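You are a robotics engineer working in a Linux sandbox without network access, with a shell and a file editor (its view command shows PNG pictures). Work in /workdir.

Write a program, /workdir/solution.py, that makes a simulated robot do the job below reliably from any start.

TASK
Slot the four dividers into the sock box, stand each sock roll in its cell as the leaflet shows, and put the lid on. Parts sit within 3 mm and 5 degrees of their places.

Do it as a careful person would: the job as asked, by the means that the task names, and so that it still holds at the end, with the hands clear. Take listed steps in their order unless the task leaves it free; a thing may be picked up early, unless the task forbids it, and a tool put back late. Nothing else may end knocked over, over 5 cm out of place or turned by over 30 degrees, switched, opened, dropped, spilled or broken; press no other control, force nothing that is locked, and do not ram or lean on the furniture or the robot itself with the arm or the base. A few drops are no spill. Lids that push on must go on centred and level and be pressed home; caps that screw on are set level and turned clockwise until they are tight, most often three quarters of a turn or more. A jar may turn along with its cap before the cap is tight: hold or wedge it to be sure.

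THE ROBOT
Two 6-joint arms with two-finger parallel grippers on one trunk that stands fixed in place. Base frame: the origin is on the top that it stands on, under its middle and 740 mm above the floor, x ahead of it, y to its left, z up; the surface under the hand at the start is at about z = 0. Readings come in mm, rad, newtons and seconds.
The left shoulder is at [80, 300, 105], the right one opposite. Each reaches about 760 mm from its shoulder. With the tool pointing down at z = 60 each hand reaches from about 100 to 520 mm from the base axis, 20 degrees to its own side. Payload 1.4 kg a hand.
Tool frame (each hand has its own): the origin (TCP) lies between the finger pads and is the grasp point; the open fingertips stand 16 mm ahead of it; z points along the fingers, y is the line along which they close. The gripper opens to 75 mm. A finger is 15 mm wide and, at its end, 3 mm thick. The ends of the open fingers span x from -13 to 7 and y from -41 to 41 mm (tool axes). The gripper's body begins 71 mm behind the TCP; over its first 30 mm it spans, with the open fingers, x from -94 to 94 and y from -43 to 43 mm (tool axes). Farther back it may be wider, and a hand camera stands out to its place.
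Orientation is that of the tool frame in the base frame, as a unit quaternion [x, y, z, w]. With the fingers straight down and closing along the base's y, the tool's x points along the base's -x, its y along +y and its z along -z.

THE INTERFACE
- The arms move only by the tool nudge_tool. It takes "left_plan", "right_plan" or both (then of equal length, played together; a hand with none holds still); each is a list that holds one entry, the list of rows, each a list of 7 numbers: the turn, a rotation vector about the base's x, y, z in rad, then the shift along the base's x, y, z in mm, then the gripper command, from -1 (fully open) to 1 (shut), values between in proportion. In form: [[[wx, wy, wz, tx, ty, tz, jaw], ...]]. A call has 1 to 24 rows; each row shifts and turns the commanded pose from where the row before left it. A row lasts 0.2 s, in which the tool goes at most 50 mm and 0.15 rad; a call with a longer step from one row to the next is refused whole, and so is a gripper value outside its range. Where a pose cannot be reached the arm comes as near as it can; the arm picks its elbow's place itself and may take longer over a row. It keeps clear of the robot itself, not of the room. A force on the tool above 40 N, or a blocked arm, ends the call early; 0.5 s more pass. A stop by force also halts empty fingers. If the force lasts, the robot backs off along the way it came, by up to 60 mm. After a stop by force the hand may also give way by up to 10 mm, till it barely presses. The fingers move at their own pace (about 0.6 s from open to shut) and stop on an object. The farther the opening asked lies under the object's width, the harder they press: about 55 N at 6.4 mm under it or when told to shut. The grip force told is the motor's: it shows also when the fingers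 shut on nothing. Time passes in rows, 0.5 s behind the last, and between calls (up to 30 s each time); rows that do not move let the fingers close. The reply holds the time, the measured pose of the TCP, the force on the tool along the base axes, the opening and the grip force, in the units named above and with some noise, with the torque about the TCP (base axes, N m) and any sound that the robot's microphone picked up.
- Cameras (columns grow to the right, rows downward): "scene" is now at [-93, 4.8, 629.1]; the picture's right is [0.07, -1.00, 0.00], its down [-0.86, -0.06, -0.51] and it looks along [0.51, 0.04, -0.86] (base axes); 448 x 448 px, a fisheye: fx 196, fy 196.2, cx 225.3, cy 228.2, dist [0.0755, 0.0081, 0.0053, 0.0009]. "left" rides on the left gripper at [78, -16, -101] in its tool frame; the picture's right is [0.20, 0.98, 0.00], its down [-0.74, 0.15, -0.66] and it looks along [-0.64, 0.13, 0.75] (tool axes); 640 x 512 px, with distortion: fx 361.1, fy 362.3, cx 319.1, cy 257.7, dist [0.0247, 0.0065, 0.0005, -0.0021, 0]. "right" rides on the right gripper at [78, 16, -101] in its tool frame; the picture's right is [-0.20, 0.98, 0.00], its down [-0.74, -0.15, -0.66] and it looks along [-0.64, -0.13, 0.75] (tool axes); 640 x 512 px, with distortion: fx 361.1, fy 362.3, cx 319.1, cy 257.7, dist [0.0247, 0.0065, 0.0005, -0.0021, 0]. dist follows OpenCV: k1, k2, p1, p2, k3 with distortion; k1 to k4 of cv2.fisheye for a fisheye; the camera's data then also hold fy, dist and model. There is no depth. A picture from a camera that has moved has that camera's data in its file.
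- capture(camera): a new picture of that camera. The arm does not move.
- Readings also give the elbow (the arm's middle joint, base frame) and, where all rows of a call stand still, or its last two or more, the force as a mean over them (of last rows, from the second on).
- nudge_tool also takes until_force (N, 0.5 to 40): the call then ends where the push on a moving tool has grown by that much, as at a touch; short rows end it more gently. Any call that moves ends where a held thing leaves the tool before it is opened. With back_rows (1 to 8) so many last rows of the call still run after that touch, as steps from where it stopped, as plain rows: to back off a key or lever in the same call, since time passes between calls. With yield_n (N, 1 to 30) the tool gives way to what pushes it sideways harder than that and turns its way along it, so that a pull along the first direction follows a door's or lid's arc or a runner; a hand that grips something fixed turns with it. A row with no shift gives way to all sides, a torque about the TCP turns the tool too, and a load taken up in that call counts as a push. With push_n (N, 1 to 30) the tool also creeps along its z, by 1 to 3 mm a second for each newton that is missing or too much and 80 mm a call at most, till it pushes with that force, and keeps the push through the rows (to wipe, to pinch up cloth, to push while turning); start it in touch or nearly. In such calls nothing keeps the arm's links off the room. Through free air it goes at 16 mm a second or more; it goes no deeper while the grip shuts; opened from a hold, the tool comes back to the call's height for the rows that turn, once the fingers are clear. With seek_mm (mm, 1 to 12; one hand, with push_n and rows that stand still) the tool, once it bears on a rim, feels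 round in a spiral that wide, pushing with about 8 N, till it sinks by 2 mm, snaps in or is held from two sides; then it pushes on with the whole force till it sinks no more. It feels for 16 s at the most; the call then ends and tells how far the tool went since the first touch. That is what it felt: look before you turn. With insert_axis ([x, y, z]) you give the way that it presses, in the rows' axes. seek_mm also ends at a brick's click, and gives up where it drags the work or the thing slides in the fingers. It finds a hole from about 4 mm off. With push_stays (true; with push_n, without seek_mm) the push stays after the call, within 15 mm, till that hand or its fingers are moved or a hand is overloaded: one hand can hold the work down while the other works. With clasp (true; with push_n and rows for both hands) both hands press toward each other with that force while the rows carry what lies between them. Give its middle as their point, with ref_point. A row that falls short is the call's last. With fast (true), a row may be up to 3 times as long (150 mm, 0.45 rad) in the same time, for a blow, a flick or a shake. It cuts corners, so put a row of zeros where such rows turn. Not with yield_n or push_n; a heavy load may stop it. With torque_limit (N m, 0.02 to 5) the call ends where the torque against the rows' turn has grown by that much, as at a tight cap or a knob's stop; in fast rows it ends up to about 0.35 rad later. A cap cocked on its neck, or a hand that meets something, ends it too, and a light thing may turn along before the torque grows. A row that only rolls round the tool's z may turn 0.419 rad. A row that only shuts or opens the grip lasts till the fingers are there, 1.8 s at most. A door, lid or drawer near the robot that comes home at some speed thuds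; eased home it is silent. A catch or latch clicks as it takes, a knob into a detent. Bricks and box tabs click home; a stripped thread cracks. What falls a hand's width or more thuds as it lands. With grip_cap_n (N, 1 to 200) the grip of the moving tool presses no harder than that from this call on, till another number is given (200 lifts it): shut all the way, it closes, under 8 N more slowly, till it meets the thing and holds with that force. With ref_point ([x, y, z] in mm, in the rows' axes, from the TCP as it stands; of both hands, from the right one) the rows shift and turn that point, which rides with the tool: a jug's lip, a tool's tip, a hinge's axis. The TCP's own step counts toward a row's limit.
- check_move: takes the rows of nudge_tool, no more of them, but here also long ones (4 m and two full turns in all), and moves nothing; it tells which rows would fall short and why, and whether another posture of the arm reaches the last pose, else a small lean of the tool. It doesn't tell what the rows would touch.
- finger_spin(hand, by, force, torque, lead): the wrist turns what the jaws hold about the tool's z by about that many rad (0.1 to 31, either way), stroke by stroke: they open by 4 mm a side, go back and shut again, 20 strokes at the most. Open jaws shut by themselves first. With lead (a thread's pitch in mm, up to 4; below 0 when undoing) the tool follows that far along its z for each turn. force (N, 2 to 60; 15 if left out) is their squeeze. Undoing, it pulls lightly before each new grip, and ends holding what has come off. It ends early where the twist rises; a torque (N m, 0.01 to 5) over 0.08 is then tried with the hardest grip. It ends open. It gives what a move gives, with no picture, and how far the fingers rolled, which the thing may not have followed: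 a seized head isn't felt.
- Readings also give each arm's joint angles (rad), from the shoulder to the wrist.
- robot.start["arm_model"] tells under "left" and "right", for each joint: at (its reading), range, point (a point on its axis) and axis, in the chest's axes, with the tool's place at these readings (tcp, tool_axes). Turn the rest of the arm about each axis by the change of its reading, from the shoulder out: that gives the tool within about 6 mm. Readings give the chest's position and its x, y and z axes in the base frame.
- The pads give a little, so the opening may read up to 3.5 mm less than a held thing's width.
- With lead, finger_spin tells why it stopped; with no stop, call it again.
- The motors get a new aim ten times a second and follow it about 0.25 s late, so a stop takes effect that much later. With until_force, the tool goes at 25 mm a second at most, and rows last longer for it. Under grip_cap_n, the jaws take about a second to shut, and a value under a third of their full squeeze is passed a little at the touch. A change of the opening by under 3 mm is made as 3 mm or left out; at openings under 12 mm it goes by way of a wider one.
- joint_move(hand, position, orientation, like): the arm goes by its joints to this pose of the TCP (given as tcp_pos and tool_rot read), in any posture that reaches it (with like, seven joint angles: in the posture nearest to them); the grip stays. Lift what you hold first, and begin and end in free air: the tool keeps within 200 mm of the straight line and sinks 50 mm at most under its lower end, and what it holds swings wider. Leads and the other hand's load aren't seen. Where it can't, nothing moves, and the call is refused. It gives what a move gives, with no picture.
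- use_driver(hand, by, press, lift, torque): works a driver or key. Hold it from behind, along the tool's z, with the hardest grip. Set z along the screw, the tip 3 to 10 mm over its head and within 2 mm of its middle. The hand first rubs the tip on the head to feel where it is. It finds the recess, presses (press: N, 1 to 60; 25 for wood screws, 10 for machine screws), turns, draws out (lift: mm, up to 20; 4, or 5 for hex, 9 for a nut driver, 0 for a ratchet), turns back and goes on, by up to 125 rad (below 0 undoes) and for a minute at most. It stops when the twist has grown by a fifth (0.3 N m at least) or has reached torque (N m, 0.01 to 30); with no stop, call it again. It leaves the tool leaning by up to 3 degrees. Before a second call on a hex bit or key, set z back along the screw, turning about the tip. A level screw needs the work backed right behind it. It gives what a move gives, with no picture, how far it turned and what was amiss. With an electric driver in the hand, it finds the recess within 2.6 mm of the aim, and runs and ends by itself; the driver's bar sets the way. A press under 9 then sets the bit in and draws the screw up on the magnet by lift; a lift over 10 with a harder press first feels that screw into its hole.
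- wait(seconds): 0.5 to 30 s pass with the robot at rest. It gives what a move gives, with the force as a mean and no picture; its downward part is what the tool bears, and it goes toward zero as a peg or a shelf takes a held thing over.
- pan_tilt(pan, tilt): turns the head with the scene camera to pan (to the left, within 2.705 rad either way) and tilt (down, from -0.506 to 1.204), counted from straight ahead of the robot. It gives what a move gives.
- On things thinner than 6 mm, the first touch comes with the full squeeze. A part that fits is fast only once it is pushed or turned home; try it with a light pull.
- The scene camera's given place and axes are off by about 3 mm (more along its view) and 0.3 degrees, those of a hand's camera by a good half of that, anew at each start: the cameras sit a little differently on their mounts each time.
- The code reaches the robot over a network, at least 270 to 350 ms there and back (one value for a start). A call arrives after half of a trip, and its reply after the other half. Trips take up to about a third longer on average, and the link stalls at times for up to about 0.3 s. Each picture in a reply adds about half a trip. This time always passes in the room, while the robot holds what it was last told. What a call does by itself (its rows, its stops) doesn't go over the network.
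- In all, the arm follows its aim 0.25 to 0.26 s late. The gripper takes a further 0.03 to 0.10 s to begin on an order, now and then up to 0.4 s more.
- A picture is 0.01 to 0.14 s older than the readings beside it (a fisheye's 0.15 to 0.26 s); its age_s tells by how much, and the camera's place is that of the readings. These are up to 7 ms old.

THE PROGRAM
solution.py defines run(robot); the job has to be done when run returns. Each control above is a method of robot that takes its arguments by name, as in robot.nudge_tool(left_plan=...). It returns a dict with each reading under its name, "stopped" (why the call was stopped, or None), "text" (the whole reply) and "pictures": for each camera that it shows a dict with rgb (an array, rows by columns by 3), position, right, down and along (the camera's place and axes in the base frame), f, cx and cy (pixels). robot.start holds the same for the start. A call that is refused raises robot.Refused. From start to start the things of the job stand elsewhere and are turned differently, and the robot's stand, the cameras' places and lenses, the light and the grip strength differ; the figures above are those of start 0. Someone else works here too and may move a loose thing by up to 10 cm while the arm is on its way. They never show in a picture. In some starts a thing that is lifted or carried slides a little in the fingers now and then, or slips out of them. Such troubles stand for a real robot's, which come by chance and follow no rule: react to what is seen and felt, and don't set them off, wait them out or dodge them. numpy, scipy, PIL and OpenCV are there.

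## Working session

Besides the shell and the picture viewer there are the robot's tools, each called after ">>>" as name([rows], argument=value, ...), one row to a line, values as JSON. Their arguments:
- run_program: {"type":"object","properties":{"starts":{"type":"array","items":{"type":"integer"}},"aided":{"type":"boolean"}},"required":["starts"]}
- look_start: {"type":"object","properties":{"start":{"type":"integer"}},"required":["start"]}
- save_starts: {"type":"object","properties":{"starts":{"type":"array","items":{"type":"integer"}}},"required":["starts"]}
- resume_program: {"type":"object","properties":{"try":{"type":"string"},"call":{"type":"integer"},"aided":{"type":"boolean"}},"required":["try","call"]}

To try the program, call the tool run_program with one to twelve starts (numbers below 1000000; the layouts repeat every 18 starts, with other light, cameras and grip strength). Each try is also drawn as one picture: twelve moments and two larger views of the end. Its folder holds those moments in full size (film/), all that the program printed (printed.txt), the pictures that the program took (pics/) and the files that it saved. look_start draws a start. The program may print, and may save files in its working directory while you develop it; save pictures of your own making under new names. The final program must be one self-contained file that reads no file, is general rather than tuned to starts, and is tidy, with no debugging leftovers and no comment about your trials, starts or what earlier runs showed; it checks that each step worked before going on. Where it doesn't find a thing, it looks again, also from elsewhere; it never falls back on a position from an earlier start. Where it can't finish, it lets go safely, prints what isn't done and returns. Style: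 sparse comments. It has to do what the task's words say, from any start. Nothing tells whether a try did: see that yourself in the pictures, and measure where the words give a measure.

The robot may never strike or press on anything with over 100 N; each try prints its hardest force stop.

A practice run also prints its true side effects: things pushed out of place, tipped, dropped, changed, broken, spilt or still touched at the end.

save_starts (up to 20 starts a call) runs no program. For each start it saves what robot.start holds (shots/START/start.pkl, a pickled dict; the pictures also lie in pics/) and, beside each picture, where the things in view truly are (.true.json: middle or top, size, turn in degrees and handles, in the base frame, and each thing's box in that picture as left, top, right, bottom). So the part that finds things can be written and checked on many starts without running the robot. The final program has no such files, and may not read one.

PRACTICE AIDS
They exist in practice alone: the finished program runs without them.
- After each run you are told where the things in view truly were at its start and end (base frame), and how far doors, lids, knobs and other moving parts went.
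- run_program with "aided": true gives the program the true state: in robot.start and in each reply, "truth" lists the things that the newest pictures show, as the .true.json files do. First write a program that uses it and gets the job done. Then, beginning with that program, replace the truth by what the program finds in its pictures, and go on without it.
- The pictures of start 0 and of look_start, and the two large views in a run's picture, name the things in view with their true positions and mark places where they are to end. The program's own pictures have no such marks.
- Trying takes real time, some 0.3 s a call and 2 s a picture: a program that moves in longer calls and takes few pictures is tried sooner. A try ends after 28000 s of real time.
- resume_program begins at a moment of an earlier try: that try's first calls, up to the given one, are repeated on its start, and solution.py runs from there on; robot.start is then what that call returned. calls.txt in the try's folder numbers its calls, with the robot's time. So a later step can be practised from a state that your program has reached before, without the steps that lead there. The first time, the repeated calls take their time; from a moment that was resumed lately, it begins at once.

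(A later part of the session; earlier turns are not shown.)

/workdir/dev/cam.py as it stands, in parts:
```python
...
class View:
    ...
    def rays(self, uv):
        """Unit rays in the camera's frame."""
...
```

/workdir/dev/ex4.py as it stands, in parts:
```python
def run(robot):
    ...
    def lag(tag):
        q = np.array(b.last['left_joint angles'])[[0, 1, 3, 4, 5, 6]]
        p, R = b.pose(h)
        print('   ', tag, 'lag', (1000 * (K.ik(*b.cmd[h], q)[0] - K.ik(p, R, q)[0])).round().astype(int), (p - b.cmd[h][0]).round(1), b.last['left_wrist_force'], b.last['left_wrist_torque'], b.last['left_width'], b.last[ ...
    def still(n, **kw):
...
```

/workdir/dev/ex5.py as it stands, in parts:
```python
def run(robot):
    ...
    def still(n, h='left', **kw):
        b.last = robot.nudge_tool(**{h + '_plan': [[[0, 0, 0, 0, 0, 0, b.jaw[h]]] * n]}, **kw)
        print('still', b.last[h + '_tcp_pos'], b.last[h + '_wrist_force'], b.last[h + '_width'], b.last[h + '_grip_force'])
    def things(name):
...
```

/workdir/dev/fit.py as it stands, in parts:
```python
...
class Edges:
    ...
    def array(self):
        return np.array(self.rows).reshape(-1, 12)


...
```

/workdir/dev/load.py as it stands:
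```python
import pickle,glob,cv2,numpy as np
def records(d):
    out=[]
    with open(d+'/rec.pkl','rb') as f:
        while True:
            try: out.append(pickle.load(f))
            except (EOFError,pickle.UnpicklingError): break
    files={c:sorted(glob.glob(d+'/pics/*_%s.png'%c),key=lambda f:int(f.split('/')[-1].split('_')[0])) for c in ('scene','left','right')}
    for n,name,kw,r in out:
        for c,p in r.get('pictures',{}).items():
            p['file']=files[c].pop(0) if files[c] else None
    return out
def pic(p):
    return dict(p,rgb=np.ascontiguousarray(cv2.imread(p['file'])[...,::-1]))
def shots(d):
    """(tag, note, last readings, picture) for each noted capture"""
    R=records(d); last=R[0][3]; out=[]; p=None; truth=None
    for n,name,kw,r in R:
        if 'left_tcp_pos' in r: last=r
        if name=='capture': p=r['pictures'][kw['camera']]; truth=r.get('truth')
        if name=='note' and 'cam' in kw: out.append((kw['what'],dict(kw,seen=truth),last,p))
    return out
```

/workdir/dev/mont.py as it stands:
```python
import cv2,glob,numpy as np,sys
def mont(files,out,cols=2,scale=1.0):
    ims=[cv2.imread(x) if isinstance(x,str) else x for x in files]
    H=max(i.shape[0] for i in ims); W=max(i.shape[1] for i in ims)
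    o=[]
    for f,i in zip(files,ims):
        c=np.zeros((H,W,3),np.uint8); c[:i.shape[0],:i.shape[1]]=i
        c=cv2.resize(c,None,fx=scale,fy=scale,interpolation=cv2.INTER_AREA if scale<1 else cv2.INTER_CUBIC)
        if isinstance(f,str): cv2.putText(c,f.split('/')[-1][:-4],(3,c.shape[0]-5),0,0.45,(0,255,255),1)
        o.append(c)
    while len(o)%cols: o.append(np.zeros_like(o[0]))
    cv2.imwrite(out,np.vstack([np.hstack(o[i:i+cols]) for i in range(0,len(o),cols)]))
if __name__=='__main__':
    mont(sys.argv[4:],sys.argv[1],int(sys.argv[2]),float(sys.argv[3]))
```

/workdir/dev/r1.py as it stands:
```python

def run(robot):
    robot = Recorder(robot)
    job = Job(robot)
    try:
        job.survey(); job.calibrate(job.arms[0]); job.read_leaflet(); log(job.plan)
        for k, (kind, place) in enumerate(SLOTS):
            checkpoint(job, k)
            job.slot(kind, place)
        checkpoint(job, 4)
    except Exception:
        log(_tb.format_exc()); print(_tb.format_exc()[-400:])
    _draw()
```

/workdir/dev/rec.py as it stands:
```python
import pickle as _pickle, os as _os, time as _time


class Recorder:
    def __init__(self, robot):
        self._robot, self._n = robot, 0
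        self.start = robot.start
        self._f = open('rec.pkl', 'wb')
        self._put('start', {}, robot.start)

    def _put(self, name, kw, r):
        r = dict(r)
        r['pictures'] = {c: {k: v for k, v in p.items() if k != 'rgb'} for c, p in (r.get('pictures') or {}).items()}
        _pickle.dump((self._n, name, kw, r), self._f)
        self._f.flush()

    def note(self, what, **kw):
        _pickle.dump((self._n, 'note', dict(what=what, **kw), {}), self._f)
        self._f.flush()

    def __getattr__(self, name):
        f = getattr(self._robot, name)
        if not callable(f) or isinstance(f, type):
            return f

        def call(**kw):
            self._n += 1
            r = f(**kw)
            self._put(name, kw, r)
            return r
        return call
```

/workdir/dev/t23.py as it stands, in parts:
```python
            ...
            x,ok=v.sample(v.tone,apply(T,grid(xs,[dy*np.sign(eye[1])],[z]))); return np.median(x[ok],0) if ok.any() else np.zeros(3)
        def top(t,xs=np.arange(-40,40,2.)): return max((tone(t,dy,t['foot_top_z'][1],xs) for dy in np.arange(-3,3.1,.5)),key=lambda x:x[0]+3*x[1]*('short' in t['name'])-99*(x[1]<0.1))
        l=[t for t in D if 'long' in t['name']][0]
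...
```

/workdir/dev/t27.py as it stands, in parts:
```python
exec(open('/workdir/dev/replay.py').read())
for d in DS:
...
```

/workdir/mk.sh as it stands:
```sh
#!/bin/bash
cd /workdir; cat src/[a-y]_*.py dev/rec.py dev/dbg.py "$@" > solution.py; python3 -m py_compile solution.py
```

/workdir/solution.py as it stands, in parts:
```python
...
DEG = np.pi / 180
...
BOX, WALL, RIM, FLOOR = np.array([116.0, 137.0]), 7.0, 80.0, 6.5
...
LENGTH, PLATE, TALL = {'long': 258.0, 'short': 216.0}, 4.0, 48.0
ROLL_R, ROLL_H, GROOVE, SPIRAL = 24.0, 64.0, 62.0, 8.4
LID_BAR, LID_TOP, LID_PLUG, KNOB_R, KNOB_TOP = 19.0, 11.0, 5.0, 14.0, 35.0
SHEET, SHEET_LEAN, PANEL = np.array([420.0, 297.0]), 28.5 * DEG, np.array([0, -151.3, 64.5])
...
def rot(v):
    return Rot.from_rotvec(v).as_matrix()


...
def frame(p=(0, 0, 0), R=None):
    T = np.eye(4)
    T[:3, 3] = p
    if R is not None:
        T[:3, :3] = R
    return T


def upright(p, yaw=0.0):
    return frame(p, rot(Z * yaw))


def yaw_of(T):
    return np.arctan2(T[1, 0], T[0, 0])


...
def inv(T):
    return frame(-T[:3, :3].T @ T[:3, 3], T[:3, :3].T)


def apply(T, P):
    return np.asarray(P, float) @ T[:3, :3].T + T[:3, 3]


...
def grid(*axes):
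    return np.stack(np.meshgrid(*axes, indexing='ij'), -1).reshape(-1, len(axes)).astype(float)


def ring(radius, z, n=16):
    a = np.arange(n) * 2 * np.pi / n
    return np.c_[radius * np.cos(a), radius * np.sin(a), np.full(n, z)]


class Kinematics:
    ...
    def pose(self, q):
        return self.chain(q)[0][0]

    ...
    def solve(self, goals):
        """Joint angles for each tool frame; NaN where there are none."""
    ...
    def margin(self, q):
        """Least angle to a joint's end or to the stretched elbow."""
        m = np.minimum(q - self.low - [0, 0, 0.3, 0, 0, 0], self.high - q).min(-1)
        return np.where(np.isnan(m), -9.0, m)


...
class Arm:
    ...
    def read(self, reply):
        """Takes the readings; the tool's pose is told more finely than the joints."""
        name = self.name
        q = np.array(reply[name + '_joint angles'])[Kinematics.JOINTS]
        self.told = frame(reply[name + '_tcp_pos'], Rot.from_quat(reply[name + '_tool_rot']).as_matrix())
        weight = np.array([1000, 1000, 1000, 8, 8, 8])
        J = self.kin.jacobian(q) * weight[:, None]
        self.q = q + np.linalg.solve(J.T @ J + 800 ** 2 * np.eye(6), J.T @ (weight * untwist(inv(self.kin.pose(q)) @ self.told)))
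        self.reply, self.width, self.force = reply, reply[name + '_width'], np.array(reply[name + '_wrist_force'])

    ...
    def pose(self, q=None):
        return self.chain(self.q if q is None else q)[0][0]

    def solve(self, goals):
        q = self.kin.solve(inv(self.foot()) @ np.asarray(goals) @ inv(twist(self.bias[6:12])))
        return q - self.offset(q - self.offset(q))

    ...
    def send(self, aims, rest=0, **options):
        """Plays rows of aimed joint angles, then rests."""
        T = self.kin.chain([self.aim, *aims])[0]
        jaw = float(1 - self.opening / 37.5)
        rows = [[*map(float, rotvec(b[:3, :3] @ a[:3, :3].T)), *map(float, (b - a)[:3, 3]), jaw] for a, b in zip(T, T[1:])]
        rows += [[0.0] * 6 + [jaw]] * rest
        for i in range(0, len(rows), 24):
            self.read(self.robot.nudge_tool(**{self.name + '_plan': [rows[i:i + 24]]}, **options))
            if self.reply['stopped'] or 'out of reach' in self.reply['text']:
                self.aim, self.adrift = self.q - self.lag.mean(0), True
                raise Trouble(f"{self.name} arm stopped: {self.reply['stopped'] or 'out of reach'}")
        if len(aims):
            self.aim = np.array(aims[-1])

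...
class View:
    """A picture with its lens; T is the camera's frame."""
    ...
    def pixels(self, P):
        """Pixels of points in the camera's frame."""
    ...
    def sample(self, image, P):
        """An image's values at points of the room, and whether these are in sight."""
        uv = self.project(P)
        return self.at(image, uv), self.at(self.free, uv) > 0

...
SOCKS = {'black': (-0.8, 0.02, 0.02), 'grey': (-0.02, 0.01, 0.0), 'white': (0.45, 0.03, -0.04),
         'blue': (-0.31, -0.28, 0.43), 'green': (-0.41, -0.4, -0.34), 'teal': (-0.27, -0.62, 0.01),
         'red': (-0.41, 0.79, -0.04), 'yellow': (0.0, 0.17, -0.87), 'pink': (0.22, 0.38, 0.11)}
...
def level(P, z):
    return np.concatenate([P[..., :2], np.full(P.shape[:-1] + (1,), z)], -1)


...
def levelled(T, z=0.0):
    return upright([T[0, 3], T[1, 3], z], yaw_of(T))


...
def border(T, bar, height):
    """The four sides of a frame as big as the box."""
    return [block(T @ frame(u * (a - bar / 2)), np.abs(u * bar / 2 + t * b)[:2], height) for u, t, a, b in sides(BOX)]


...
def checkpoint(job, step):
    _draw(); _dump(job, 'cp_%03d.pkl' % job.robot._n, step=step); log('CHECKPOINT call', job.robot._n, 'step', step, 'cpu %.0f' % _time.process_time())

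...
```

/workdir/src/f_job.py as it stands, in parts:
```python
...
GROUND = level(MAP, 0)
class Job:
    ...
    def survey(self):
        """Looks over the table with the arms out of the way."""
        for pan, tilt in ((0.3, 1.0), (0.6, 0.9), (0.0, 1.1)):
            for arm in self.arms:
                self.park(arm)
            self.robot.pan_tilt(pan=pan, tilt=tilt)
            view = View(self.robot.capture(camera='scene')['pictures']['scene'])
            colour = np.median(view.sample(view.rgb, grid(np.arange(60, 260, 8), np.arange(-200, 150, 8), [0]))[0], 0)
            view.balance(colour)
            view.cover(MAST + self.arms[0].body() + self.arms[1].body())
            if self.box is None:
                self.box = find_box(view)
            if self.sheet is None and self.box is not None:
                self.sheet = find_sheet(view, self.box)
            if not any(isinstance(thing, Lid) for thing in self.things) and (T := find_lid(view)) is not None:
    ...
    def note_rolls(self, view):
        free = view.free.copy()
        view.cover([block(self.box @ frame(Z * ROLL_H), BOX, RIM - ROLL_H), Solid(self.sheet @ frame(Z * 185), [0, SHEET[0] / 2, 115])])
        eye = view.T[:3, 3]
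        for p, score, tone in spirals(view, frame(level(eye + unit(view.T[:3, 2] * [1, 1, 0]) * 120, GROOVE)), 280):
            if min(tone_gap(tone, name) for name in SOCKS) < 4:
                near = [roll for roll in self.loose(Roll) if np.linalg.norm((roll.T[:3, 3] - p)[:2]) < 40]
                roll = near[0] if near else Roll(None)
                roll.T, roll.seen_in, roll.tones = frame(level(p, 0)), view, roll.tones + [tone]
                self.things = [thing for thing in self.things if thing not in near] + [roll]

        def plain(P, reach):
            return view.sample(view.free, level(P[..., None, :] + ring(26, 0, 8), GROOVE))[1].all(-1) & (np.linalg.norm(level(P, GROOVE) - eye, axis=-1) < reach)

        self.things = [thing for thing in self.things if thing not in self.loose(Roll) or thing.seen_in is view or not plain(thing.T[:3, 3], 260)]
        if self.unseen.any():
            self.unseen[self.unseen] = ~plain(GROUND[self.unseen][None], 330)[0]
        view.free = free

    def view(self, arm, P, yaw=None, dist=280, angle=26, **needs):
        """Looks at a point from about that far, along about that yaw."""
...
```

```bash
cd /workdir && cat > dev/fake.py <<'E'
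"""Offline stand-in: exact kinematics with a bias, ray-cast pictures, no physics.  usage: fake.py start [...]"""
import sys, os, glob, pickle, time
sys.path.insert(0, '/workdir/dev')
from load import records, pic, shots
K = int(sys.argv[1]); d = glob.glob('/workdir/runs/01[34]_start%d' % (18 + K % 18))[0]
os.makedirs('/tmp/fake%d' % K, exist_ok=True); os.chdir('/tmp/fake%d' % K); os.system('rm -rf dbg cp_*')
exec(compile(open('/workdir/solution.py').read(), '/workdir/solution.py', 'exec'))
OAK, WAL = np.array([2.0, 1.35, 0.6]), np.array([1.15, 0.68, 0.38])
def tone_rgb(t, k=1.0):
    c = np.exp([t[1] * k, 0, t[2] * k]); return c / np.cbrt(c.prod()) * np.exp(t[0])
class Fake:
    class Refused(Exception): pass
    def __init__(s):
        R = records(d); s.start = dict(R[0][3]); s.start['pictures'] = {c: pic(p) for c, p in s.start['pictures'].items()}
        s.scene = pic(shots(d)[1][3]); th = [r for r in R if r[1] == 'note'][-1][2]['things']
        s.A = {h: Arm(s, h, np.array([0, 0, 105.])) for h in ('left', 'right')}; rng = np.random.default_rng(K)
        s.cmd = {h: a.told.copy() for h, a in s.A.items()}; s.w = dict(left=75., right=75.); s.held = {}; s.t = 0; s.rays = {}
        for a in s.A.values(): a.bias = rng.normal(size=24) * Arm.ERRORS * np.r_[np.full(12, 0.8), np.zeros(12)]
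        s.th = {}
        for i, t in enumerate(th):
            n = t['name']; T = upright([*t['centre'][:2], t['foot_top_z'][0]], t['yaw'] * DEG)
            if 'roll' in n: s.th[n.split()[0]] = ['roll', T]
            elif 'divider' in n: s.th[n.split()[0] + str(i)] = [n.split()[0], T]
            elif 'lid' in n: s.th['lid'] = ['lid', T @ upright([0, 0, 0], np.pi / 2)]
            elif 'box' in n: s.box = T @ upright([0, 0, 0], np.pi / 2)
            else: s.sheet = T @ upright([0, 0, 0], np.pi / 2) @ frame([-94, 0, 0], rot(Y * SHEET_LEAN))
    def reply(s):
        r = dict(stopped=None, text='', t=s.t, pictures={})
        for h, a in s.A.items():
            T = a.kin.pose(a.q)
            r.update({h + '_tcp_pos': T[:3, 3].tolist(), h + '_tool_rot': Rot.from_matrix(T[:3, :3]).as_quat().tolist(), h + '_width': s.w[h], h + '_wrist_force': [0, 0, 0],
                      h + '_joint angles': np.insert(a.q, 2, 0).tolist(), h + '_grip_force': 0, h + '_wrist_torque': [0, 0, 0]})
        return r
    def pan_tilt(s, **k): return s.reply()
    def wait(s, **k): return s.reply()
    def joint_move(s, **k): return s.reply()
    def nudge_tool(s, left_plan=None, right_plan=None, **k):
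        h = 'left' if left_plan else 'right'; a = s.A[h]; rows = np.array((left_plan or right_plan)[0]); P = []
        assert len(rows) <= 24 and np.linalg.norm(rows[:, 3:6], axis=1).max() <= 50 and np.linalg.norm(rows[:, :3], axis=1).max() <= 0.15 and np.abs(rows[:, 6]).max() <= 1, rows
        for r in rows: s.cmd[h] = frame(s.cmd[h][:3, 3] + r[3:6], rot(r[:3]) @ s.cmd[h][:3, :3]); P.append(s.cmd[h])
        Q = a.kin.solve(P); s.t += 0.2 * len(rows) + 0.8
        if a.kin.margin(Q).min() < -0.03: print('   FAKE out of reach', h, a.kin.margin(Q).min()); return dict(s.reply(), text='out of reach')
        for q in Q:
            e = q - a.q; fr = np.array([2, 3, 3, 5, 6, 12]) / 1000; a.q = a.q + np.sign(e) * np.maximum(np.abs(e) - fr, 0)
        T = a.pose(); want = 37.5 * (1 - rows[-1, 6])
        if h in s.held:
            n, H, w = s.held[h]; s.th[n][1] = T @ H
            if want > w + 2:
                del s.held[h]; U = s.th[n][1]; B = inv(s.box) @ U; inside = (np.abs(B[:2, 3]) < BOX).all()
                z = (75 if n == 'lid' else FLOOR) if inside else 0
                print('   FAKE release', n, 'in box' if inside else 'on table', (B if inside else U)[:3, 3].round(1), 'yaw %.1f tilt %.1f' % (yaw_of(B) / DEG, np.arccos(min(1, U[2, 2])) / DEG))
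                s.th[n][1] = levelled(U, z)
        elif want < s.w[h]:
            for n, (kind, U) in s.th.items():
                p = apply(inv(U) @ T, [-2, 0, 5]); w = dict(roll=47.1, lid=26.9).get(kind, 3.0)
                ok = abs(p[0]) < LENGTH[kind] / 2 and abs(p[1]) < s.w[h] / 2 and p[2] < TALL if kind in LENGTH else np.hypot(*p[:2]) < 14 and p[2] < (64 if kind == 'roll' else 40)
                if ok and want < w:
                    H = inv(T) @ U
                    if kind in LENGTH:
                        y = H[:3, 1]; v = np.cross(y, Y * np.sign(y[1])); H = frame(R=rot(v)) @ H; H[1, 3] = 0
                    else: H[1, 3] -= apply(H, Z * p[2])[1]
                    s.held[h] = (n, H, w); s.th[n][1] = T @ H; print('   FAKE grasp', h, n, p.round(1))
        s.w[h] = max(want, s.held[h][2]) if h in s.held else want
        return s.reply()
    def capture(s, camera):
        if camera == 'scene': return dict(pictures=dict(scene=s.scene))
        a, p = s.A[camera], s.start['pictures'][camera]; C = a.pose() @ a.mount; v = View(p)
        if camera not in s.rays:
            uv = grid(np.arange(512), np.arange(640))[:, ::-1]
            xy = cv2.undistortPoints(uv[:, None], np.array([[v.f[0], 0, v.c[0]], [0, v.f[1], v.c[1]], [0, 0, 1]]), v.k[:5])[:, 0]
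            s.rays[camera] = np.c_[xy, np.ones(len(xy))].reshape(512, 640, 3).astype(np.float32)
        D = s.rays[camera]; dz = D @ C[2, :3]; depth = np.where(dz < -1e-3, -C[2, 3] / np.minimum(dz, -1e-3), 1e4); im = np.ones((512, 640, 3), np.float32)
        def draw(T, half, col, cyl=False, tex=None):
            half = np.array(half, float); M = inv(T) @ C; Pc = apply(inv(M), grid(*[np.linspace(-1, 1, 5)] * 3) * half)
            if Pc[:, 2].max() < 5: return
            uv = v.pixels(Pc); lo = np.clip(uv.min(0) - 25, 0, [640, 512]).astype(int); hi = np.clip(uv.max(0) + 25, 0, [640, 512]).astype(int)
            if (hi <= lo).any(): return
            roi = np.s_[lo[1]:hi[1], lo[0]:hi[0]]; dd = D[roi] @ M[:3, :3].T.astype(np.float32) + 1e-9; o = M[:3, 3].astype(np.float32)
            t1, t2 = (-half.astype(np.float32) - o) / dd, (half.astype(np.float32) - o) / dd; tn, tf = np.minimum(t1, t2), np.maximum(t1, t2)
            if cyl:
                A = dd[..., 0] ** 2 + dd[..., 1] ** 2; B = dd[..., 0] * o[0] + dd[..., 1] * o[1]; q = B * B - A * (o[0] ** 2 + o[1] ** 2 - half[0] ** 2); r = np.sqrt(np.maximum(q, 0))
                tn[..., 0] = tn[..., 1] = (-B - r) / A; tf[..., 0] = tf[..., 1] = np.where(q > 0, (-B + r) / A, -1)
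            t = np.maximum(np.maximum(tn[..., 0], tn[..., 1]), tn[..., 2]); hit = (t < np.minimum(np.minimum(tf[..., 0], tf[..., 1]), tf[..., 2])) & (t > 1) & (t < depth[roi])
            top = tn[..., 2][hit] == t[hit]; c = np.where(top, 1.0, 0.62)[:, None] * col
            if tex: c = tex(o + dd[hit] * t[hit][:, None], top, c)
            im[roi][hit] = c; depth[roi][hit] = t[hit]
        for b in border(s.box, WALL, RIM): draw(b.T, b.half, OAK)
        draw(s.box, [*BOX - 1, FLOOR], OAK * 0.85)
        def panel(P, top, c):
            c[:] = 1.9; P = P + [0, 0, SHEET[1] / 2] - PANEL
            for k, n in enumerate(SOCKS): c[np.hypot(P[:, 1] - 29.3 * (1 - k % 3), P[:, 2] - 24.5 * (1 - k // 3)) < 8] = tone_rgb(np.array(SOCKS[n]) * 0.65 + [0, 0.05, -0.08])
            return c
        draw(s.sheet @ frame([1, 0, SHEET[1] / 2]), [1, *SHEET / 2], OAK, tex=panel)
        def spiral(P, top, c):
            r = np.hypot(P[:, 0], P[:, 1]); return c * (1 + 0.15 * top * np.cos(r * 2 * np.pi / SPIRAL - np.arctan2(P[:, 1], P[:, 0])))[:, None]
        for n, (kind, U) in s.th.items():
            if kind == 'roll': draw(U @ frame(Z * 31), [24, 24, 31], tone_rgb(SOCKS[n]), True, spiral)
            elif kind == 'lid':
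                for b in border(U, LID_BAR, LID_TOP): draw(b.T, b.half, OAK)
                draw(U @ frame(Z * 29), [14, 14, 6], OAK, True)
            else: draw(U @ frame(Z * 24), [LENGTH[kind] / 2, 2, 24], OAK * 1.05 if kind == 'long' else WAL)
        rgb = np.uint8(np.clip(im * 105, 0, 255)); T = a.kin.pose(a.q) @ a.mount
        return dict(pictures={camera: dict(p, rgb=rgb, position=T[:3, 3], right=T[:3, 0], down=T[:3, 1], along=T[:3, 2])})
F = Fake(); run(F); print('done', K, 'time %.0f' % F.t, 'cpu %.0f' % time.process_time())
E
python3 - <<'E'
s=open('/workdir/src/f_job.py').read()
s=s.replace("""            return view.sample(view.free, level(P[..., None, :] + ring(26, 0, 8), GROOVE))[1].all(-1) & (np.linalg.norm(level(P, GROOVE) - eye, axis=-1) < reach)
""","""            return view.sample(sight, level(P, GROOVE))[0] * (np.linalg.norm(level(P, GROOVE) - eye, axis=-1) < reach) > 0
""").replace("        def plain(P, reach):","        sight = cv2.erode(view.free, np.ones((75, 75)), borderValue=0)\n\n        def plain(P, reach):")
s=s.replace("not plain(thing.T[:3, 3], 260)]","not plain(thing.T[None, :3, 3], 260)[0]]")
s=s.replace("""        if self.unseen.any():
            self.unseen[self.unseen] = ~plain(GROUND[self.unseen][None], 330)[0]
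""","""        self.unseen &= ~plain(GROUND, 330)
""")
open('/workdir/src/f_job.py','w').write(s)
E
./mk.sh dev/r1.py; export OMP_NUM_THREADS=1; time python3 dev/fake.py 0; cat /tmp/fake0/log.txt | cut -c1-230 | head -60
```

```text
   FAKE grasp left long2 [69.3 -0.2 34.7]
   FAKE release long2 in box [37.  -0.   5.1] yaw 90.0 tilt 0.1
   FAKE grasp left long0 [69.3 -0.1 34.6]
   FAKE release long0 in box [-37.   -0.1   5. ] yaw 90.0 tilt 0.1
   FAKE grasp left short1 [72.2 -0.1 34.3]
   FAKE release short1 in box [  0.2 -43.9   5.5] yaw 180.0 tilt 0.0
   FAKE grasp left short3 [72.1 -0.1 34.1]
   FAKE release short3 in box [ 0.1 44.1  5.5] yaw 180.0 tilt 0.0
done 0 time 207 cpu 13
  9 left  calibrate:1022                     box ok hits 255 share 1.00 strain  0.8 moved [ 0.6 -0.5 -0.6] [-1.3  0.8  0.6] tcp [231.7 285.5 205.7] w 75.0 F [0 0 0] rolls 2
 11 left  calibrate:1022                     box ok hits 251 share 1.00 strain  1.0 moved [0.7 1.8 0.2] [-0.1 -0.2  0. ] tcp [282.5 226.1 187.1] w 75.0 F [0 0 0] rolls 2
 13 left  calibrate:1022                     box ok hits 214 share 1.00 strain  0.4 moved [-0.8 -0.6  0. ] [ 0.1  0.1 -0. ] tcp [302.2 314.3 175.5] w 75.0 F [0 0 0] rolls 3
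 15 left  read_leaflet:1027                  box -- hits   0 share 0.00 strain  0.0 moved [ 0.2 -0.  -0. ] [-0. -0.  0.] tcp [480.3  49.3 192.1] w 75.0 F [0 0 0] rolls 3
 17 left  read_leaflet:1027                  box -- hits  13 share 1.00 strain  0.2 moved [ 0. -0. -0.] [-0. -0.  0.] tcp [443.6   2.8 200.8] w 75.0 F [0 0 0] rolls 3
['black', 'grey', 'white', 'blue', 'green', 'teal', 'red', 'yellow', 'pink']
CHECKPOINT call 17 step 0 cpu 4
 19 left  slot:1132/find_dividers:1124       box ok hits  58 share 0.98 strain  0.2 moved [-0.8  0.1  0. ] [ 0.  -0.   0.1] tcp [230.4 425.  185.3] w 75.0 F [0 0 0] rolls 3
 21 left  slot:1132/find_dividers:1124       box -- hits   0 share 0.00 strain  0.0 moved [ 0.1 -0.1 -0. ] [-0. -0. -0.] tcp [300.8 475.4 185.2] w 75.0 F [0 0 0] rolls 3
 23 left  slot:1132/find_dividers:1124       box ok hits  58 share 0.98 strain  0.1 moved [-0.1  0.4  0. ] [ 0. -0.  0.] tcp [361.2 444.5 177.9] w 75.0 F [0 0 0] rolls 3
     choose left long [307.  591.8   8. ] cost 29 [-71.   0.  39.] (yaw 90 lean 0) (yaw -90 lean 0) t 0.1
     choose left long [341.9 566.9   0. ] cost 39 [-71.   0.  39.] (yaw 83 lean 0) (yaw -90 lean 0) t 0.1
     choose left long [307.  591.8   8. ] cost 29 [-71.   0.  39.] (yaw 90 lean 0) (yaw -90 lean 0) t 0.1
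 25 left  slot:1137/take:1079                box -- hits   0 share 0.00 strain  0.0 moved [ 0.1 -0.2  0. ] [-0. -0. -0.] tcp [307.3 495.7 107. ] w 75.0 F [0 0 0] rolls 3
     settle slot:1137/take:1086 calls 0 from [ 0.  -0.1 -0.  -0.   0.1  0. ] to [ 0.  -0.1 -0.  -0.   0.1  0. ] F [0 0 0]
     settle slot:1137/take:1088 calls 1 from [ 0.  -0.1 -0.  -0.   0.1  5.3] to [ 0.  -0.1 -0.  -0.1  0.1  0. ] F [0 0 0]
     fit 25: hits 188 share 0.94 strain 0.1 d [ 0.1  0.   0.2 -1.1 -0.1  0.3] sd [0.3 0.3 0.  0.7 0.3 1. ]
 32 left  slot:1142                          box -- hits   0 share 0.00 strain  0.0 moved [ 0. -0.  0.] [-0. -0. -0.] tcp [307.6 519.7  47.3] w 3.0 F [0 0 0] rolls 3
     glide 33 slot:1143 left [ 0. -0.  0.  0.  0. -0.] F [0 0 0]
     fit 32: hits 35 share 1.00 strain 0.1 d [-0.  -0.1  0.   0.2 -0.1 -0.1] sd [0.3 0.3 0.2 0.4 0.5 1.2]
 37 left  slot:1150                          box ok hits 181 share 1.00 strain  0.3 moved [-0.5 -0.1  0.2] [ 0.1  0.  -0. ] tcp [361.2 445.5 139.4] w 3.0 F [0 0 0] rolls 3
     fit 37: hits 35 share 1.00 strain 0.0 d [ 0. -0. -0.  0. -0.  0.] sd [0.3 0.4 0.2 0.4 0.4 1.4]
 39 left  slot:1153                          box ok hits 154 share 1.00 strain  0.0 moved [ 0.  -0.  -0.1] [-0.  0.  0.] tcp [343.9 353.1 135.2] w 3.0 F [0 0 0] rolls 3
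     settle slot:1154 calls 1 from [ 0.  -0.  -0.   0.  -0.1  7.8] to [ 0.  -0.  -0.   0.   0.  -0.1] F [0 0 0]
     glide 41 slot:1155 left [ 0.  -0.  -0.   0.1 -0.   0. ] F [0 0 0]
     settle slot:1156 calls 0 from [ 0.  -0.  -0.   0.1 -0.   0. ] to [ 0.  -0.  -0.   0.1 -0.   0. ] F [0 0 0]
     glide 42 slot:1157 left [ 0.  -0.1 -0.  -0.1 -0.   0.1] F [0 0 0]
     glide 43 slot:1159 left [ 0. -0. -0.  0. -0.  0.] F [0 0 0]
 44 left  slot:1160                          box ok hits 115 share 1.00 strain  0.0 moved [-0.  0. -0.] [0. 0. 0.] tcp [362.2 355.7  98.3] w 3.0 F [0 0 0] rolls 3
     settle slot:1161 calls 0 from [ 0. -0. -0. -0.  0.  0.] to [ 0. -0. -0. -0.  0.  0.] F [0 0 0]
 45 left  slot:1162                          box ok hits 115 share 1.00 strain  0.0 moved [-0. -0.  0.] [0. 0. 0.] tcp [362.2 355.7  98.4] w 3.0 F [0 0 0] rolls 3
     glide 46 slot:1163 left [ 0.  -0.  -0.   0.1 -0.   0.1] F [0 0 0]
 47 left  slot:1164                          box ok hits  68 share 1.00 strain  0.0 moved [ 0.1  0.  -0.1] [ 0.  0. -0.] tcp [362.4 355.6  44.8] w 3.0 F [0 0 0] rolls 3
 51 left  slot:1169                          box ok hits 176 share 1.00 strain  0.1 moved [-0.  -0.1  0.1] [ 0. -0. -0.] tcp [354.1 339.1 165.6] w 75.0 F [0 0 0] rolls 3
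CHECKPOINT call 51 step 1 cpu 9
     choose left long [341.9 566.9   0. ] cost 28 [-71.   0.  39.] (yaw 83 lean 0) (yaw -90 lean 0) t 0.1
     choose left long [341.9 566.9   0. ] cost 28 [-71.   0.  39.] (yaw 83 lean 0) (yaw -90 lean 0) t 0.1
 54 left  slot:1137/take:1079                box ok hits  72 share 1.00 strain  0.0 moved [-0.   0.4  0. ] [ 0.  -0.1  0. ] tcp [330.7 471.9  99.1] w 75.0 F [0 0 0] rolls 3
     settle slot:1137/take:1086 calls 0 from [-0.  -0.  -0.  -0.   0.1  0.1] to [-0.  -0.  -0.  -0.   0.1  0.1] F [0 0 0]
     settle slot:1137/take:1088 calls 1 from [-0.  -0.  -0.  -0.1  0.1  5.4] to [-0.  -0.  -0.  -0.1  0.1  0.1] F [0 0 0]
     fit 54: hits 188 share 0.94 strain 0.1 d [ 0.1  0.   0.1 -1.6 -0.3  0.4] sd [0.3 0.3 0.  0.7 0.3 1. ]
 61 left  slot:1142                          box -- hits   0 share 0.00 strain  0.0 moved [ 0.  -0.1 -0. ] [-0.  0. -0.] tcp [333.9 494.6  39.4] w 3.0 F [0 0 0] rolls 3
     glide 62 slot:1143 left [ 0. -0.  0.  0.  0. -0.] F [0 0 0]
     fit 61: hits 35 share 1.00 strain 0.0 d [-0.  -0.1  0.   0.1 -0.1 -0. ] sd [0.3 0.3 0.2 0.4 0.5 1.2]
 66 left  slot:1150                          box ok hits 186 share 1.00 strain  0.0 moved [-0.1 -0.2 -0. ] [-0.  0. -0.] tcp [287.6 445.  139.1] w 3.0 F [0 0 0] rolls 3
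     fit 66: hits 35 share 1.00 strain 0.0 d [ 0. -0.  0.  0.  0.  0.] sd [0.3 0.4 0.2 0.4 0.4 1.4]
 68 left  slot:1153                          box ok hits 218 share 1.00 strain  0.0 moved [ 0. -0. -0.] [0. 0. 0.] tcp [269.6 352.7 135. ] w 3.0 F [0 0 0] rolls 3
     settle slot:1154 calls 1 from [-0.  -0.1 -0.  -0.1  0.2  7.8] to [ 0.  -0.  -0.   0.   0.  -0.1] F [0 0 0]
     glide 70 slot:1155 left [ 0. -0. -0.  0. -0.  0.] F [0 0 0]
     settle slot:1156 calls 0 from [ 0. -0. -0.  0. -0.  0.] to [ 0. -0. -0.  0. -0.  0.] F [0 0 0]
     glide 71 slot:1157 left [ 0.  -0.  -0.  -0.   0.1  0.1] F [0 0 0]
     glide 72 slot:1159 left [ 0. -0. -0. -0. -0.  0.] F [0 0 0]
 73 left  slot:1160                          box ok hits 174 share 1.00 strain  0.0 moved [-0.1  0.   0. ] [ 0.  0. -0.] tcp [288.2 355.2  98.3] w 3.0 F [0 0 0] rolls 3
     settle slot:1161 calls 0 from [ 0.  -0.  -0.  -0.   0.   0.1] to [ 0.  -0.  -0.  -0.   0.   0.1] F [0 0 0]
 74 left  slot:1162                          box ok hits 174 share 1.00 strain  0.0 moved [-0. -0.  0.] [ 0. -0.  0.] tcp [288.2 355.2  98.3] w 3.0 F [0 0 0] rolls 3
     glide 75 slot:1163 left [ 0. -0. -0.  0. -0.  0.] F [0 0 0]
 76 left  slot:1164                          box ok hits  82 share 0.99 strain  0.1 moved [-0.1 -0.  -0. ] [-0. -0.  0.] tcp [288.1 355.2  44.7] w 3.0 F [0 0 0] rolls 3
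 80 left  slot:1169                          box ok hits 145 share 1.00 strain  0.0 moved [0.1 0.  0. ] [ 0. -0.  0.] tcp [282.6 342.8 138.9] w 75.0 F [0 0 0] rolls 3
CHECKPOINT call 80 step 2 cpu 10
     choose left short [226.9 594.4   8. ] cost 29 [-74.8   0.   38.6] (yaw 91 lean 10) (yaw 0 lean 10) t 0.1
real	0m12.188s
user	0m12.551s
sys	0m0.443s
```

>>> run_program(starts=[18,19], aided=true)

```text
start 18: the program ran to its end; ended at 304 s after 181 calls; force stops 0; side effects: none; picture: runs/016_start18/film.png
truly, at the start (base frame, mm): long divider middle [343.0, 561.0, 24.0], turned -97.0 degrees; short divider middle [194.0, 590.0, 32.0], turned -90.0 degrees; long divider middle [308.0, 587.0, 32.0], turned -90.0 degrees; short divider middle [228.0, 590.0, 32.0], turned -90.0 degrees; black sock roll middle [381.0, -106.0, 32.0], turned 164.0 degrees; grey sock roll middle [108.0, -95.0, 32.0], turned -12.0 degrees; white sock roll middle [511.0, 271.0, 32.0], turned 48.0 degrees; blue sock roll middle [340.0, 82.0, 32.0], turned 107.0 degrees; green sock roll middle [481.0, 101.0, 32.0], turned -173.0 degrees; teal sock roll middle [128.0, 141.0, 32.0], turned 153.0 degrees; red sock roll middle [331.0, -13.0, 32.0], turned 38.0 degrees; yellow sock roll middle [529.0, -90.0, 32.0], turned 135.0 degrees; pink sock roll middle [442.0, -182.0, 32.0], turned -91.0 degrees; sock box lid middle [552.0, 682.0, 18.0], turned -12.0 degrees; sock box middle [325.0, 280.0, 40.0], turned -90.0 degrees; leaflet middle [670.0, 206.0, 133.0], turned -92.0 degrees
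truly, at the end (base frame, mm): long divider middle [288.0, 281.0, 30.0], turned 90.0 degrees; short divider middle [326.0, 237.0, 30.0], turned -180.0 degrees; long divider middle [362.0, 281.0, 30.0], turned 90.0 degrees; short divider middle [326.0, 325.0, 30.0], turned -180.0 degrees; black sock roll middle [381.0, -106.0, 32.0], turned 164.0 degrees; grey sock roll middle [108.0, -95.0, 32.0], turned -12.0 degrees; white sock roll middle [511.0, 271.0, 32.0], turned 48.0 degrees; blue sock roll middle [340.0, 82.0, 32.0], turned 107.0 degrees; green sock roll middle [481.0, 101.0, 32.0], turned -173.0 degrees; teal sock roll middle [128.0, 141.0, 32.0], turned 153.0 degrees; red sock roll middle [331.0, -13.0, 32.0], turned 38.0 degrees; yellow sock roll middle [529.0, -90.0, 32.0], turned 135.0 degrees; pink sock roll middle [442.0, -182.0, 32.0], turned -91.0 degrees; sock box lid middle [552.0, 682.0, 18.0], turned -12.0 degrees; sock box middle [325.0, 280.0, 40.0], turned -90.0 degrees; leaflet middle [670.0, 206.0, 133.0], turned -92.0 degrees

start 19: the program ran to its end; ended at 284 s after 166 calls; force stops 0; side effects: none; picture: runs/016_start19/film.png
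truly, at the start (base frame, mm): long divider middle [324.0, 433.0, 24.0], turned -89.0 degrees; short divider middle [194.0, 390.0, 32.0], turned -90.0 degrees; long divider middle [296.0, 390.0, 32.0], turned -90.0 degrees; short divider middle [228.0, 390.0, 32.0], turned -90.0 degrees; black sock roll middle [116.0, -93.0, 32.0], turned 47.0 degrees; grey sock roll middle [119.0, 73.0, 32.0], turned 40.0 degrees; white sock roll middle [563.0, -268.0, 32.0], turned 83.0 degrees; green sock roll middle [276.0, -404.0, 32.0], turned 30.0 degrees; teal sock roll middle [507.0, 100.0, 32.0], turned 170.0 degrees; red sock roll middle [455.0, -216.0, 32.0], turned -162.0 degrees; yellow sock roll middle [357.0, -210.0, 32.0], turned 72.0 degrees; pink sock roll middle [349.0, -117.0, 32.0], turned -59.0 degrees; sock box lid middle [481.0, 429.0, 18.0], turned -91.0 degrees; sock box middle [325.0, 80.0, 40.0], turned -90.0 degrees; leaflet middle [678.0, 22.0, 133.0], turned -90.0 degrees
truly, at the end (base frame, mm): long divider middle [288.0, 81.0, 30.0], turned 90.0 degrees; short divider middle [326.0, 125.0, 30.0], turned 180.0 degrees; long divider middle [362.0, 81.0, 30.0], turned 90.0 degrees; short divider middle [325.0, 38.0, 30.0], turned 180.0 degrees; black sock roll middle [116.0, -93.0, 32.0], turned 47.0 degrees; grey sock roll middle [119.0, 73.0, 32.0], turned 40.0 degrees; white sock roll middle [563.0, -268.0, 32.0], turned 83.0 degrees; blue sock roll middle [194.0, -439.0, 32.0], turned -82.0 degrees; green sock roll middle [276.0, -404.0, 32.0], turned 30.0 degrees; teal sock roll middle [507.0, 100.0, 32.0], turned 170.0 degrees; red sock roll middle [455.0, -216.0, 32.0], turned -162.0 degrees; yellow sock roll middle [357.0, -210.0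, 32.0], turned 72.0 degrees; pink sock roll middle [349.0, -117.0, 32.0], turned -59.0 degrees; sock box lid middle [481.0, 429.0, 18.0], turned -91.0 degrees; sock box middle [325.0, 80.0, 40.0], turned -90.0 degrees; leaflet middle [678.0, 22.0, 133.0], turned -90.0 degrees
```

```bash
cd /workdir && grep -v choose runs/016_start18/log.txt | cut -c1-200 | sed -n '1,42p;62,84p' | sed 's/  */ /g'
```

```text
 9 left calibrate:1022 box ok hits 236 share 1.00 strain 0.9 moved [-1.7 3.9 1.2] [ 1.1 -0.9 -1. ] tcp [229.1 288.7 208.1] w 74.9 F [ 3.2 -0.3 3.6] rolls 2
 11 left calibrate:1022 box ok hits 223 share 0.88 strain 1.9 moved [-0.2 1.2 1.5] [ 0.1 -0.2 -0.2] tcp [281.2 224.9 188. ] w 74.9 F [-3.4 2.4 -3.5] rolls 2
 13 left calibrate:1022 box ok hits 191 share 0.87 strain 1.1 moved [-0.8 0.7 0.3] [ 0.2 -0.1 0.1] tcp [301.3 316.1 175.8] w 74.9 F [-4.4 -1.1 -3.5] rolls 3
 15 left read_leaflet:1027 box -- hits 0 share 0.00 strain 0.0 moved [-0. -0.3 -0.6] [-0. 0.1 -0.1] tcp [477.1 48.1 192.5] w 74.9 F [-10. 5.9 -5.2] rolls 3
 17 left read_leaflet:1027 box -- hits 12 share 1.00 strain 0.1 moved [-0. -0. -0.] [ 0. 0. -0.] tcp [443.7 1.3 202.3] w 74.9 F [-6.6 7.8 -5.9] rolls 3
['black', 'grey', 'white', 'blue', 'green', 'teal', 'red', 'yellow', 'pink']
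CHECKPOINT call 17 step 0 cpu 4
 19 left slot:1132/find_dividers:1124 box ok hits 60 share 0.95 strain 1.8 moved [ 1.6 -1. -0.1] [-0.1 0. -0.2] tcp [232.4 424. 185.1] w 74.9 F [3.7 1.6 3.3] rolls 3
 21 left slot:1132/find_dividers:1124 box -- hits 0 share 0.00 strain 0.0 moved [-0.2 0.4 0. ] [ 0. -0. 0.1] tcp [300.7 476.4 185.7] w 74.9 F [-4.3 -3.4 -4.3] rolls 3
 23 left slot:1132/find_dividers:1124 box ok hits 63 share 1.00 strain 0.9 moved [ 0. -0.4 0.7] [ 0. -0.1 0. ] tcp [363.4 442.4 180.7] w 74.9 F [-5.1 -1.6 -3.4] rolls 3
 25 left slot:1137/take:1079 box -- hits 8 share 1.00 strain 0.5 moved [-0.1 0.2 -0.2] [-0. 0. 0.] tcp [304.2 494.8 106.5] w 74.9 F [-1.5 -2.2 -0.1] rolls 3
 settle slot:1137/take:1086 calls 1 from [ 0. -0.1 0.2 0.4 -1.4 0.4] to [ 0.1 0. -0.2 -0.1 -0. 0.3] F [-5.8 -4.9 -1.6]
 settle slot:1137/take:1088 calls 2 from [-0. -0.2 0.1 -0.2 -1.9 4.9] to [-0.1 -0.1 -0.1 0. -0.2 -0.3] F [-3.6 -3.3 -1.3]
 fit 25: hits 147 share 0.73 strain 0.5 d [-0.1 0.2 0.5 -1.5 -1.5 0.6] sd [0.4 0.3 0. 0.8 0.3 1.1]
 34 left slot:1142 box -- hits 0 share 0.00 strain 0.0 moved [-0. 0. -0.] [-0. 0. 0.] tcp [310.3 518.2 46.7] w 3.1 F [3. 3.3 1.4] rolls 3
 glide 35 slot:1143 left [-0.2 0.3 0.1 1.5 0.2 -2. ] F [ 0.5 0.4 -4.1]
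 fit 34: hits 16 share 0.47 strain 0.8 d [-0.1 0.1 -0. 0.4 0.8 0.7] sd [0.3 0.4 0.2 0.6 0.5 1.3]
 39 left slot:1150 box ok hits 165 share 0.92 strain 5.1 moved [-0.7 2.5 -0.5] [-0.1 0.4 0.1] tcp [361.3 448.9 137.6] w 3.1 F [6.6 2.9 0.8] rolls 3
 fit 39: hits 29 share 0.85 strain 5.4 d [-0.1 -0.8 -0. 0.2 -0. 6.7] sd [0.3 0.4 0.2 0.4 0.5 1.5]
 41 left slot:1153 box ok hits 138 share 0.93 strain 1.0 moved [ 0.4 -0.7 0.1] [-0.2 -0.2 -0.1] tcp [379.4 351.9 128.9] w 3.1 F [5.7 0.5 2.7] rolls 3
 settle slot:1154 calls 2 from [-0.1 0.1 0. 1.3 0.7 8.5] to [-0.2 0.1 0.2 0.3 0.3 0.3] F [5.4 0.7 1.8]
 glide 44 slot:1155 left [ 0.1 0.1 -0.1 0. -0.5 -0.2] F [0.4 1.2 2.5]
 settle slot:1156 calls 0 from [ 0.1 0.1 -0.1 0. -0.5 -0.2] to [ 0.1 0.1 -0.1 0. -0.5 -0.2] F [0.4 1.2 2.5]
 glide 45 slot:1157 left [-0.2 -0.1 0. -0.7 1.6 -1.1] F [5.4 0.7 0.7]
 glide 46 slot:1159 left [-0.3 0.1 0. 0.8 1. -0.9] F [-0.1 0.2 1.9]
 47 left slot:1160 box ok hits 89 share 0.79 strain 0.8 moved [-0.4 0.6 0.7] [ 0.1 -0. 0.1] tcp [360.7 355.1 91.2] w 3.1 F [-0.1 0.2 1.9] rolls 3
 settle slot:1161 calls 5 from [-0.3 -0. 0.1 0.3 1.4 -0.3] to [-0.1 -0. 0.1 0.3 0.8 -0.4] F [-1. 1.2 -3.4]
 53 left slot:1162 box ok hits 85 share 0.78 strain 0.6 moved [-0.3 -0. -0.2] [-0. 0.1 0. ] tcp [361. 355.1 90.8] w 3.1 F [-1. 1.2 -3.4] rolls 3
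 glide 54 slot:1163 left [-0.2 -0.1 -0.2 -0.4 1.3 4.6] F [ 1.7 -0.4 19. ]
 55 left slot:1164 box ok hits 48 share 0.73 strain 2.9 moved [ 0.8 -0.4 1. ] [ 0.1 -0.2 0.1] tcp [361.5 355.3 43.6] w 3.1 F [ 1.7 -0.4 19. ] rolls 3
 59 left slot:1169 box ok hits 146 share 0.92 strain 1.3 moved [ 0.9 -0.2 -1.2] [ 0.1 0. -0.2] tcp [359.2 343.1 140.4] w 74.9 F [ 0.6 -0.7 -2.5] rolls 3
CHECKPOINT call 59 step 1 cpu 8
 62 left slot:1137/take:1079 box ok hits 70 share 0.93 strain 4.6 moved [-0. 0. 2.2] [ 0. -0.3 -0.1] tcp [332.6 470.6 100.9] w 74.9 F [-2.4 -2.4 1.1] rolls 3
 settle slot:1137/take:1086 calls 2 from [-0.4 0.6 0.1 1.9 0.5 1.3] to [-0.1 0.1 -0.3 0.4 -0.4 -0. ] F [ 5.7 3.9 -0.4]
 settle slot:1137/take:1088 calls 1 from [-0.3 0.3 0.1 -0.3 -0. 4.3] to [-0.3 0.3 0.2 -0.2 0.2 -0.3] F [-0.4 0.2 1.7]
 fit 62: hits 160 share 0.80 strain 4.3 d [ 0. 0. 0.4 -2.6 -0.9 6.1] sd [0.4 0.4 0.1 0.8 0.4 2.1]
 71 left slot:1142 box -- hits 10 share 1.00 strain 0.1 moved [-0.2 0. -0.5] [-0.1 0.1 0. ] tcp [335.5 493.3 44. ] w 3.1 F [-3.4 -1.8 2.1] rolls 3
 glide 72 slot:1143 left [-0.4 0.5 0. 1.1 0.9 -0.8] F [-0.5 1.3 -3.2]
 fit 71: hits 21 share 0.60 strain 0.4 d [-0. -0.1 -0. 0.6 0.5 -0.4] sd [0.3 0.4 0.2 0.6 0.5 1.3]
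 76 left slot:1150 box ok hits 171 share 0.93 strain 3.4 moved [-1. 0.8 -1.5] [-0.2 0.3 0.3] tcp [286. 445.9 137.9] w 3.1 F [3.9 1.7 3. ] rolls 3
 fit 76: hits 33 share 0.97 strain 0.2 d [ 0. 0. 0. 0.9 0. -0.9] sd [0.3 0.6 0.2 0.5 0.5 1.6]
 78 left slot:1153 box ok hits 188 share 1.00 strain 0.6 moved [ 0.4 -0.7 0.2] [ 0. -0.1 -0.2] tcp [307.2 352.8 137. ] w 3.1 F [5.3 0.1 2.3] rolls 3
112 left slot:1150 box ok hits 222 share 0.99 strain 1.5 moved [ 0.8 -0.7 -0.1] [-0. -0.1 0. ] tcp [160.3 236.1 140.6] w 3.1 F [ 2.1 -0.5 1.8] rolls 3
 fit 112: hits 9 share 0.56 strain 0.1 d [-0. -0. -0. -0.6 0. 0.4] sd [0.3 1.1 0.2 1.5 0.6 2.8]
114 left slot:1153 box ok hits 212 share 0.89 strain 2.4 moved [-0.8 -0.1 -0.1] [ 0.2 0. -0.2] tcp [252. 258.6 133.9] w 3.1 F [-3.9 -0.5 -4. ] rolls 3
 settle slot:1154 calls 2 from [-0.1 -0. -0.2 -1.2 1. 7.9] to [-0. 0.1 -0.4 -0.5 -0.5 -0.2] F [-3.5 -1.2 -3.7]
 glide 117 slot:1155 left [-0.1 -0.6 0.3 -1.7 1.4 -0. ] F [-2.9 0.9 -0.1]
 settle slot:1156 calls 5 from [-0.1 -0.6 0.3 -1.7 1.4 -0. ] to [-0.1 -0.2 -0.2 0.7 0.2 0.4] F [ 3.1 -0.4 2.1]
 glide 123 slot:1157 left [ 0.2 -0.6 -0. -1.8 0.5 -1.1] F [-1.4 2.1 -1.1]
 glide 124 slot:1159 left [ 0.3 -0.6 -0. -1.5 -0. 0.1] F [0.4 0.1 1.6]
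125 left slot:1160 box ok hits 168 share 0.92 strain 0.9 moved [0.2 0.6 0.1] [-0. 0. 0.3] tcp [251.1 240.5 74.3] w 3.1 F [0.4 0.1 1.6] rolls 3
 settle slot:1161 calls 5 from [ 0.3 -0.6 0.3 -1.3 -0.6 0.2] to [-0. -0.1 0.3 -0.3 -0.2 -0.3] F [-5.1 0.5 -3.1]
131 left slot:1162 box ok hits 159 share 0.88 strain 6.0 moved [-0.5 -0.9 -0.2] [-0.1 0.1 -0.2] tcp [251.7 239.2 73.9] w 3.1 F [-5.1 0.5 -3.1] rolls 3
 glide 132 slot:1163 left [-0. -0.6 -0.1 -1.3 -0.1 1.4] F [ 1.5 -0.4 9.8]
133 left slot:1164 box ok hits 98 share 0.95 strain 1.1 moved [ 0.4 -0.1 0.3] [-0. -0.1 0.1] tcp [251.2 239.9 45.4] w 3.1 F [ 1.5 -0.4 9.8] rolls 3
137 left slot:1169 box ok hits 222 share 0.97 strain 1.5 moved [ 0.8 0.8 -0.3] [ 0.1 -0.1 0.2] tcp [251.8 233.7 156.6] w 74.9 F [-3.9 2.5 -3. ] rolls 3
CHECKPOINT call 137 step 3 cpu 10
139 left slot:1137/take:1079 box -- hits 0 share 0.00 strain 0.0 moved [ 0.2 -0.6 0.1] [-0. 0. -0.2] tcp [224.4 494.2 105.2] w 74.9 F [ 0.1 -0.6 1.8] rolls 3
 settle slot:1137/take:1086 calls 2 from [ 0.2 -0.1 -0.1 1.5 -1.7 -0.5] to [-0.1 0.3 0.3 0.4 -0.7 -0.1] F [2.9 4.9 1.2]
 settle slot:1137/take:1088 calls 4 from [-0.1 0.1 -0. 2.4 -0.9 5.6] to [-0. 0.1 -0. -0. -0.3 0.5] F [-2.7 -2.3 -2.4]
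 fit 139: hits 131 share 0.76 strain 0.9 d [-0.1 -0.2 0.3 0.3 -0.1 2. ] sd [0.4 0.3 0.1 1.4 0.3 1.2]
151 left slot:1142 box -- hits 0 share 0.00 strain 0.0 moved [ 0. -0. 0.] [-0. 0. -0.] tcp [228.6 517.4 49.8] w 3.1 F [3. 5.2 1.3] rolls 3
 glide 152 slot:1143 left [-0. 0.1 -0. 0. 0.6 -1.6] F [ 0.3 0.6 -4.4]
 fit 151: hits 7 share 0.44 strain 0.7 d [-0. -0.1 -0. -1.2 0.4 -0.4] sd [0.3 0.4 0.2 1.2 0.6 1.3]
155 left slot:1150 box ok hits 204 share 1.00 strain 1.4 moved [ 0.1 0.3 -0. ] [ 0. -0. 0.2] tcp [158.5 327.3 141. ] w 3.1 F [0.5 0.6 2.4] rolls 3
```

```bash
cd /workdir && ls runs/016_start18/dbg/*.jpg | wc -l; F=$(ls runs/016_start18/dbg/*.jpg); python3 dev/mont.py /tmp/m.png 4 0.75 $(echo "$F" | sed -n '8,15p;24,31p')
```

```text
40
```

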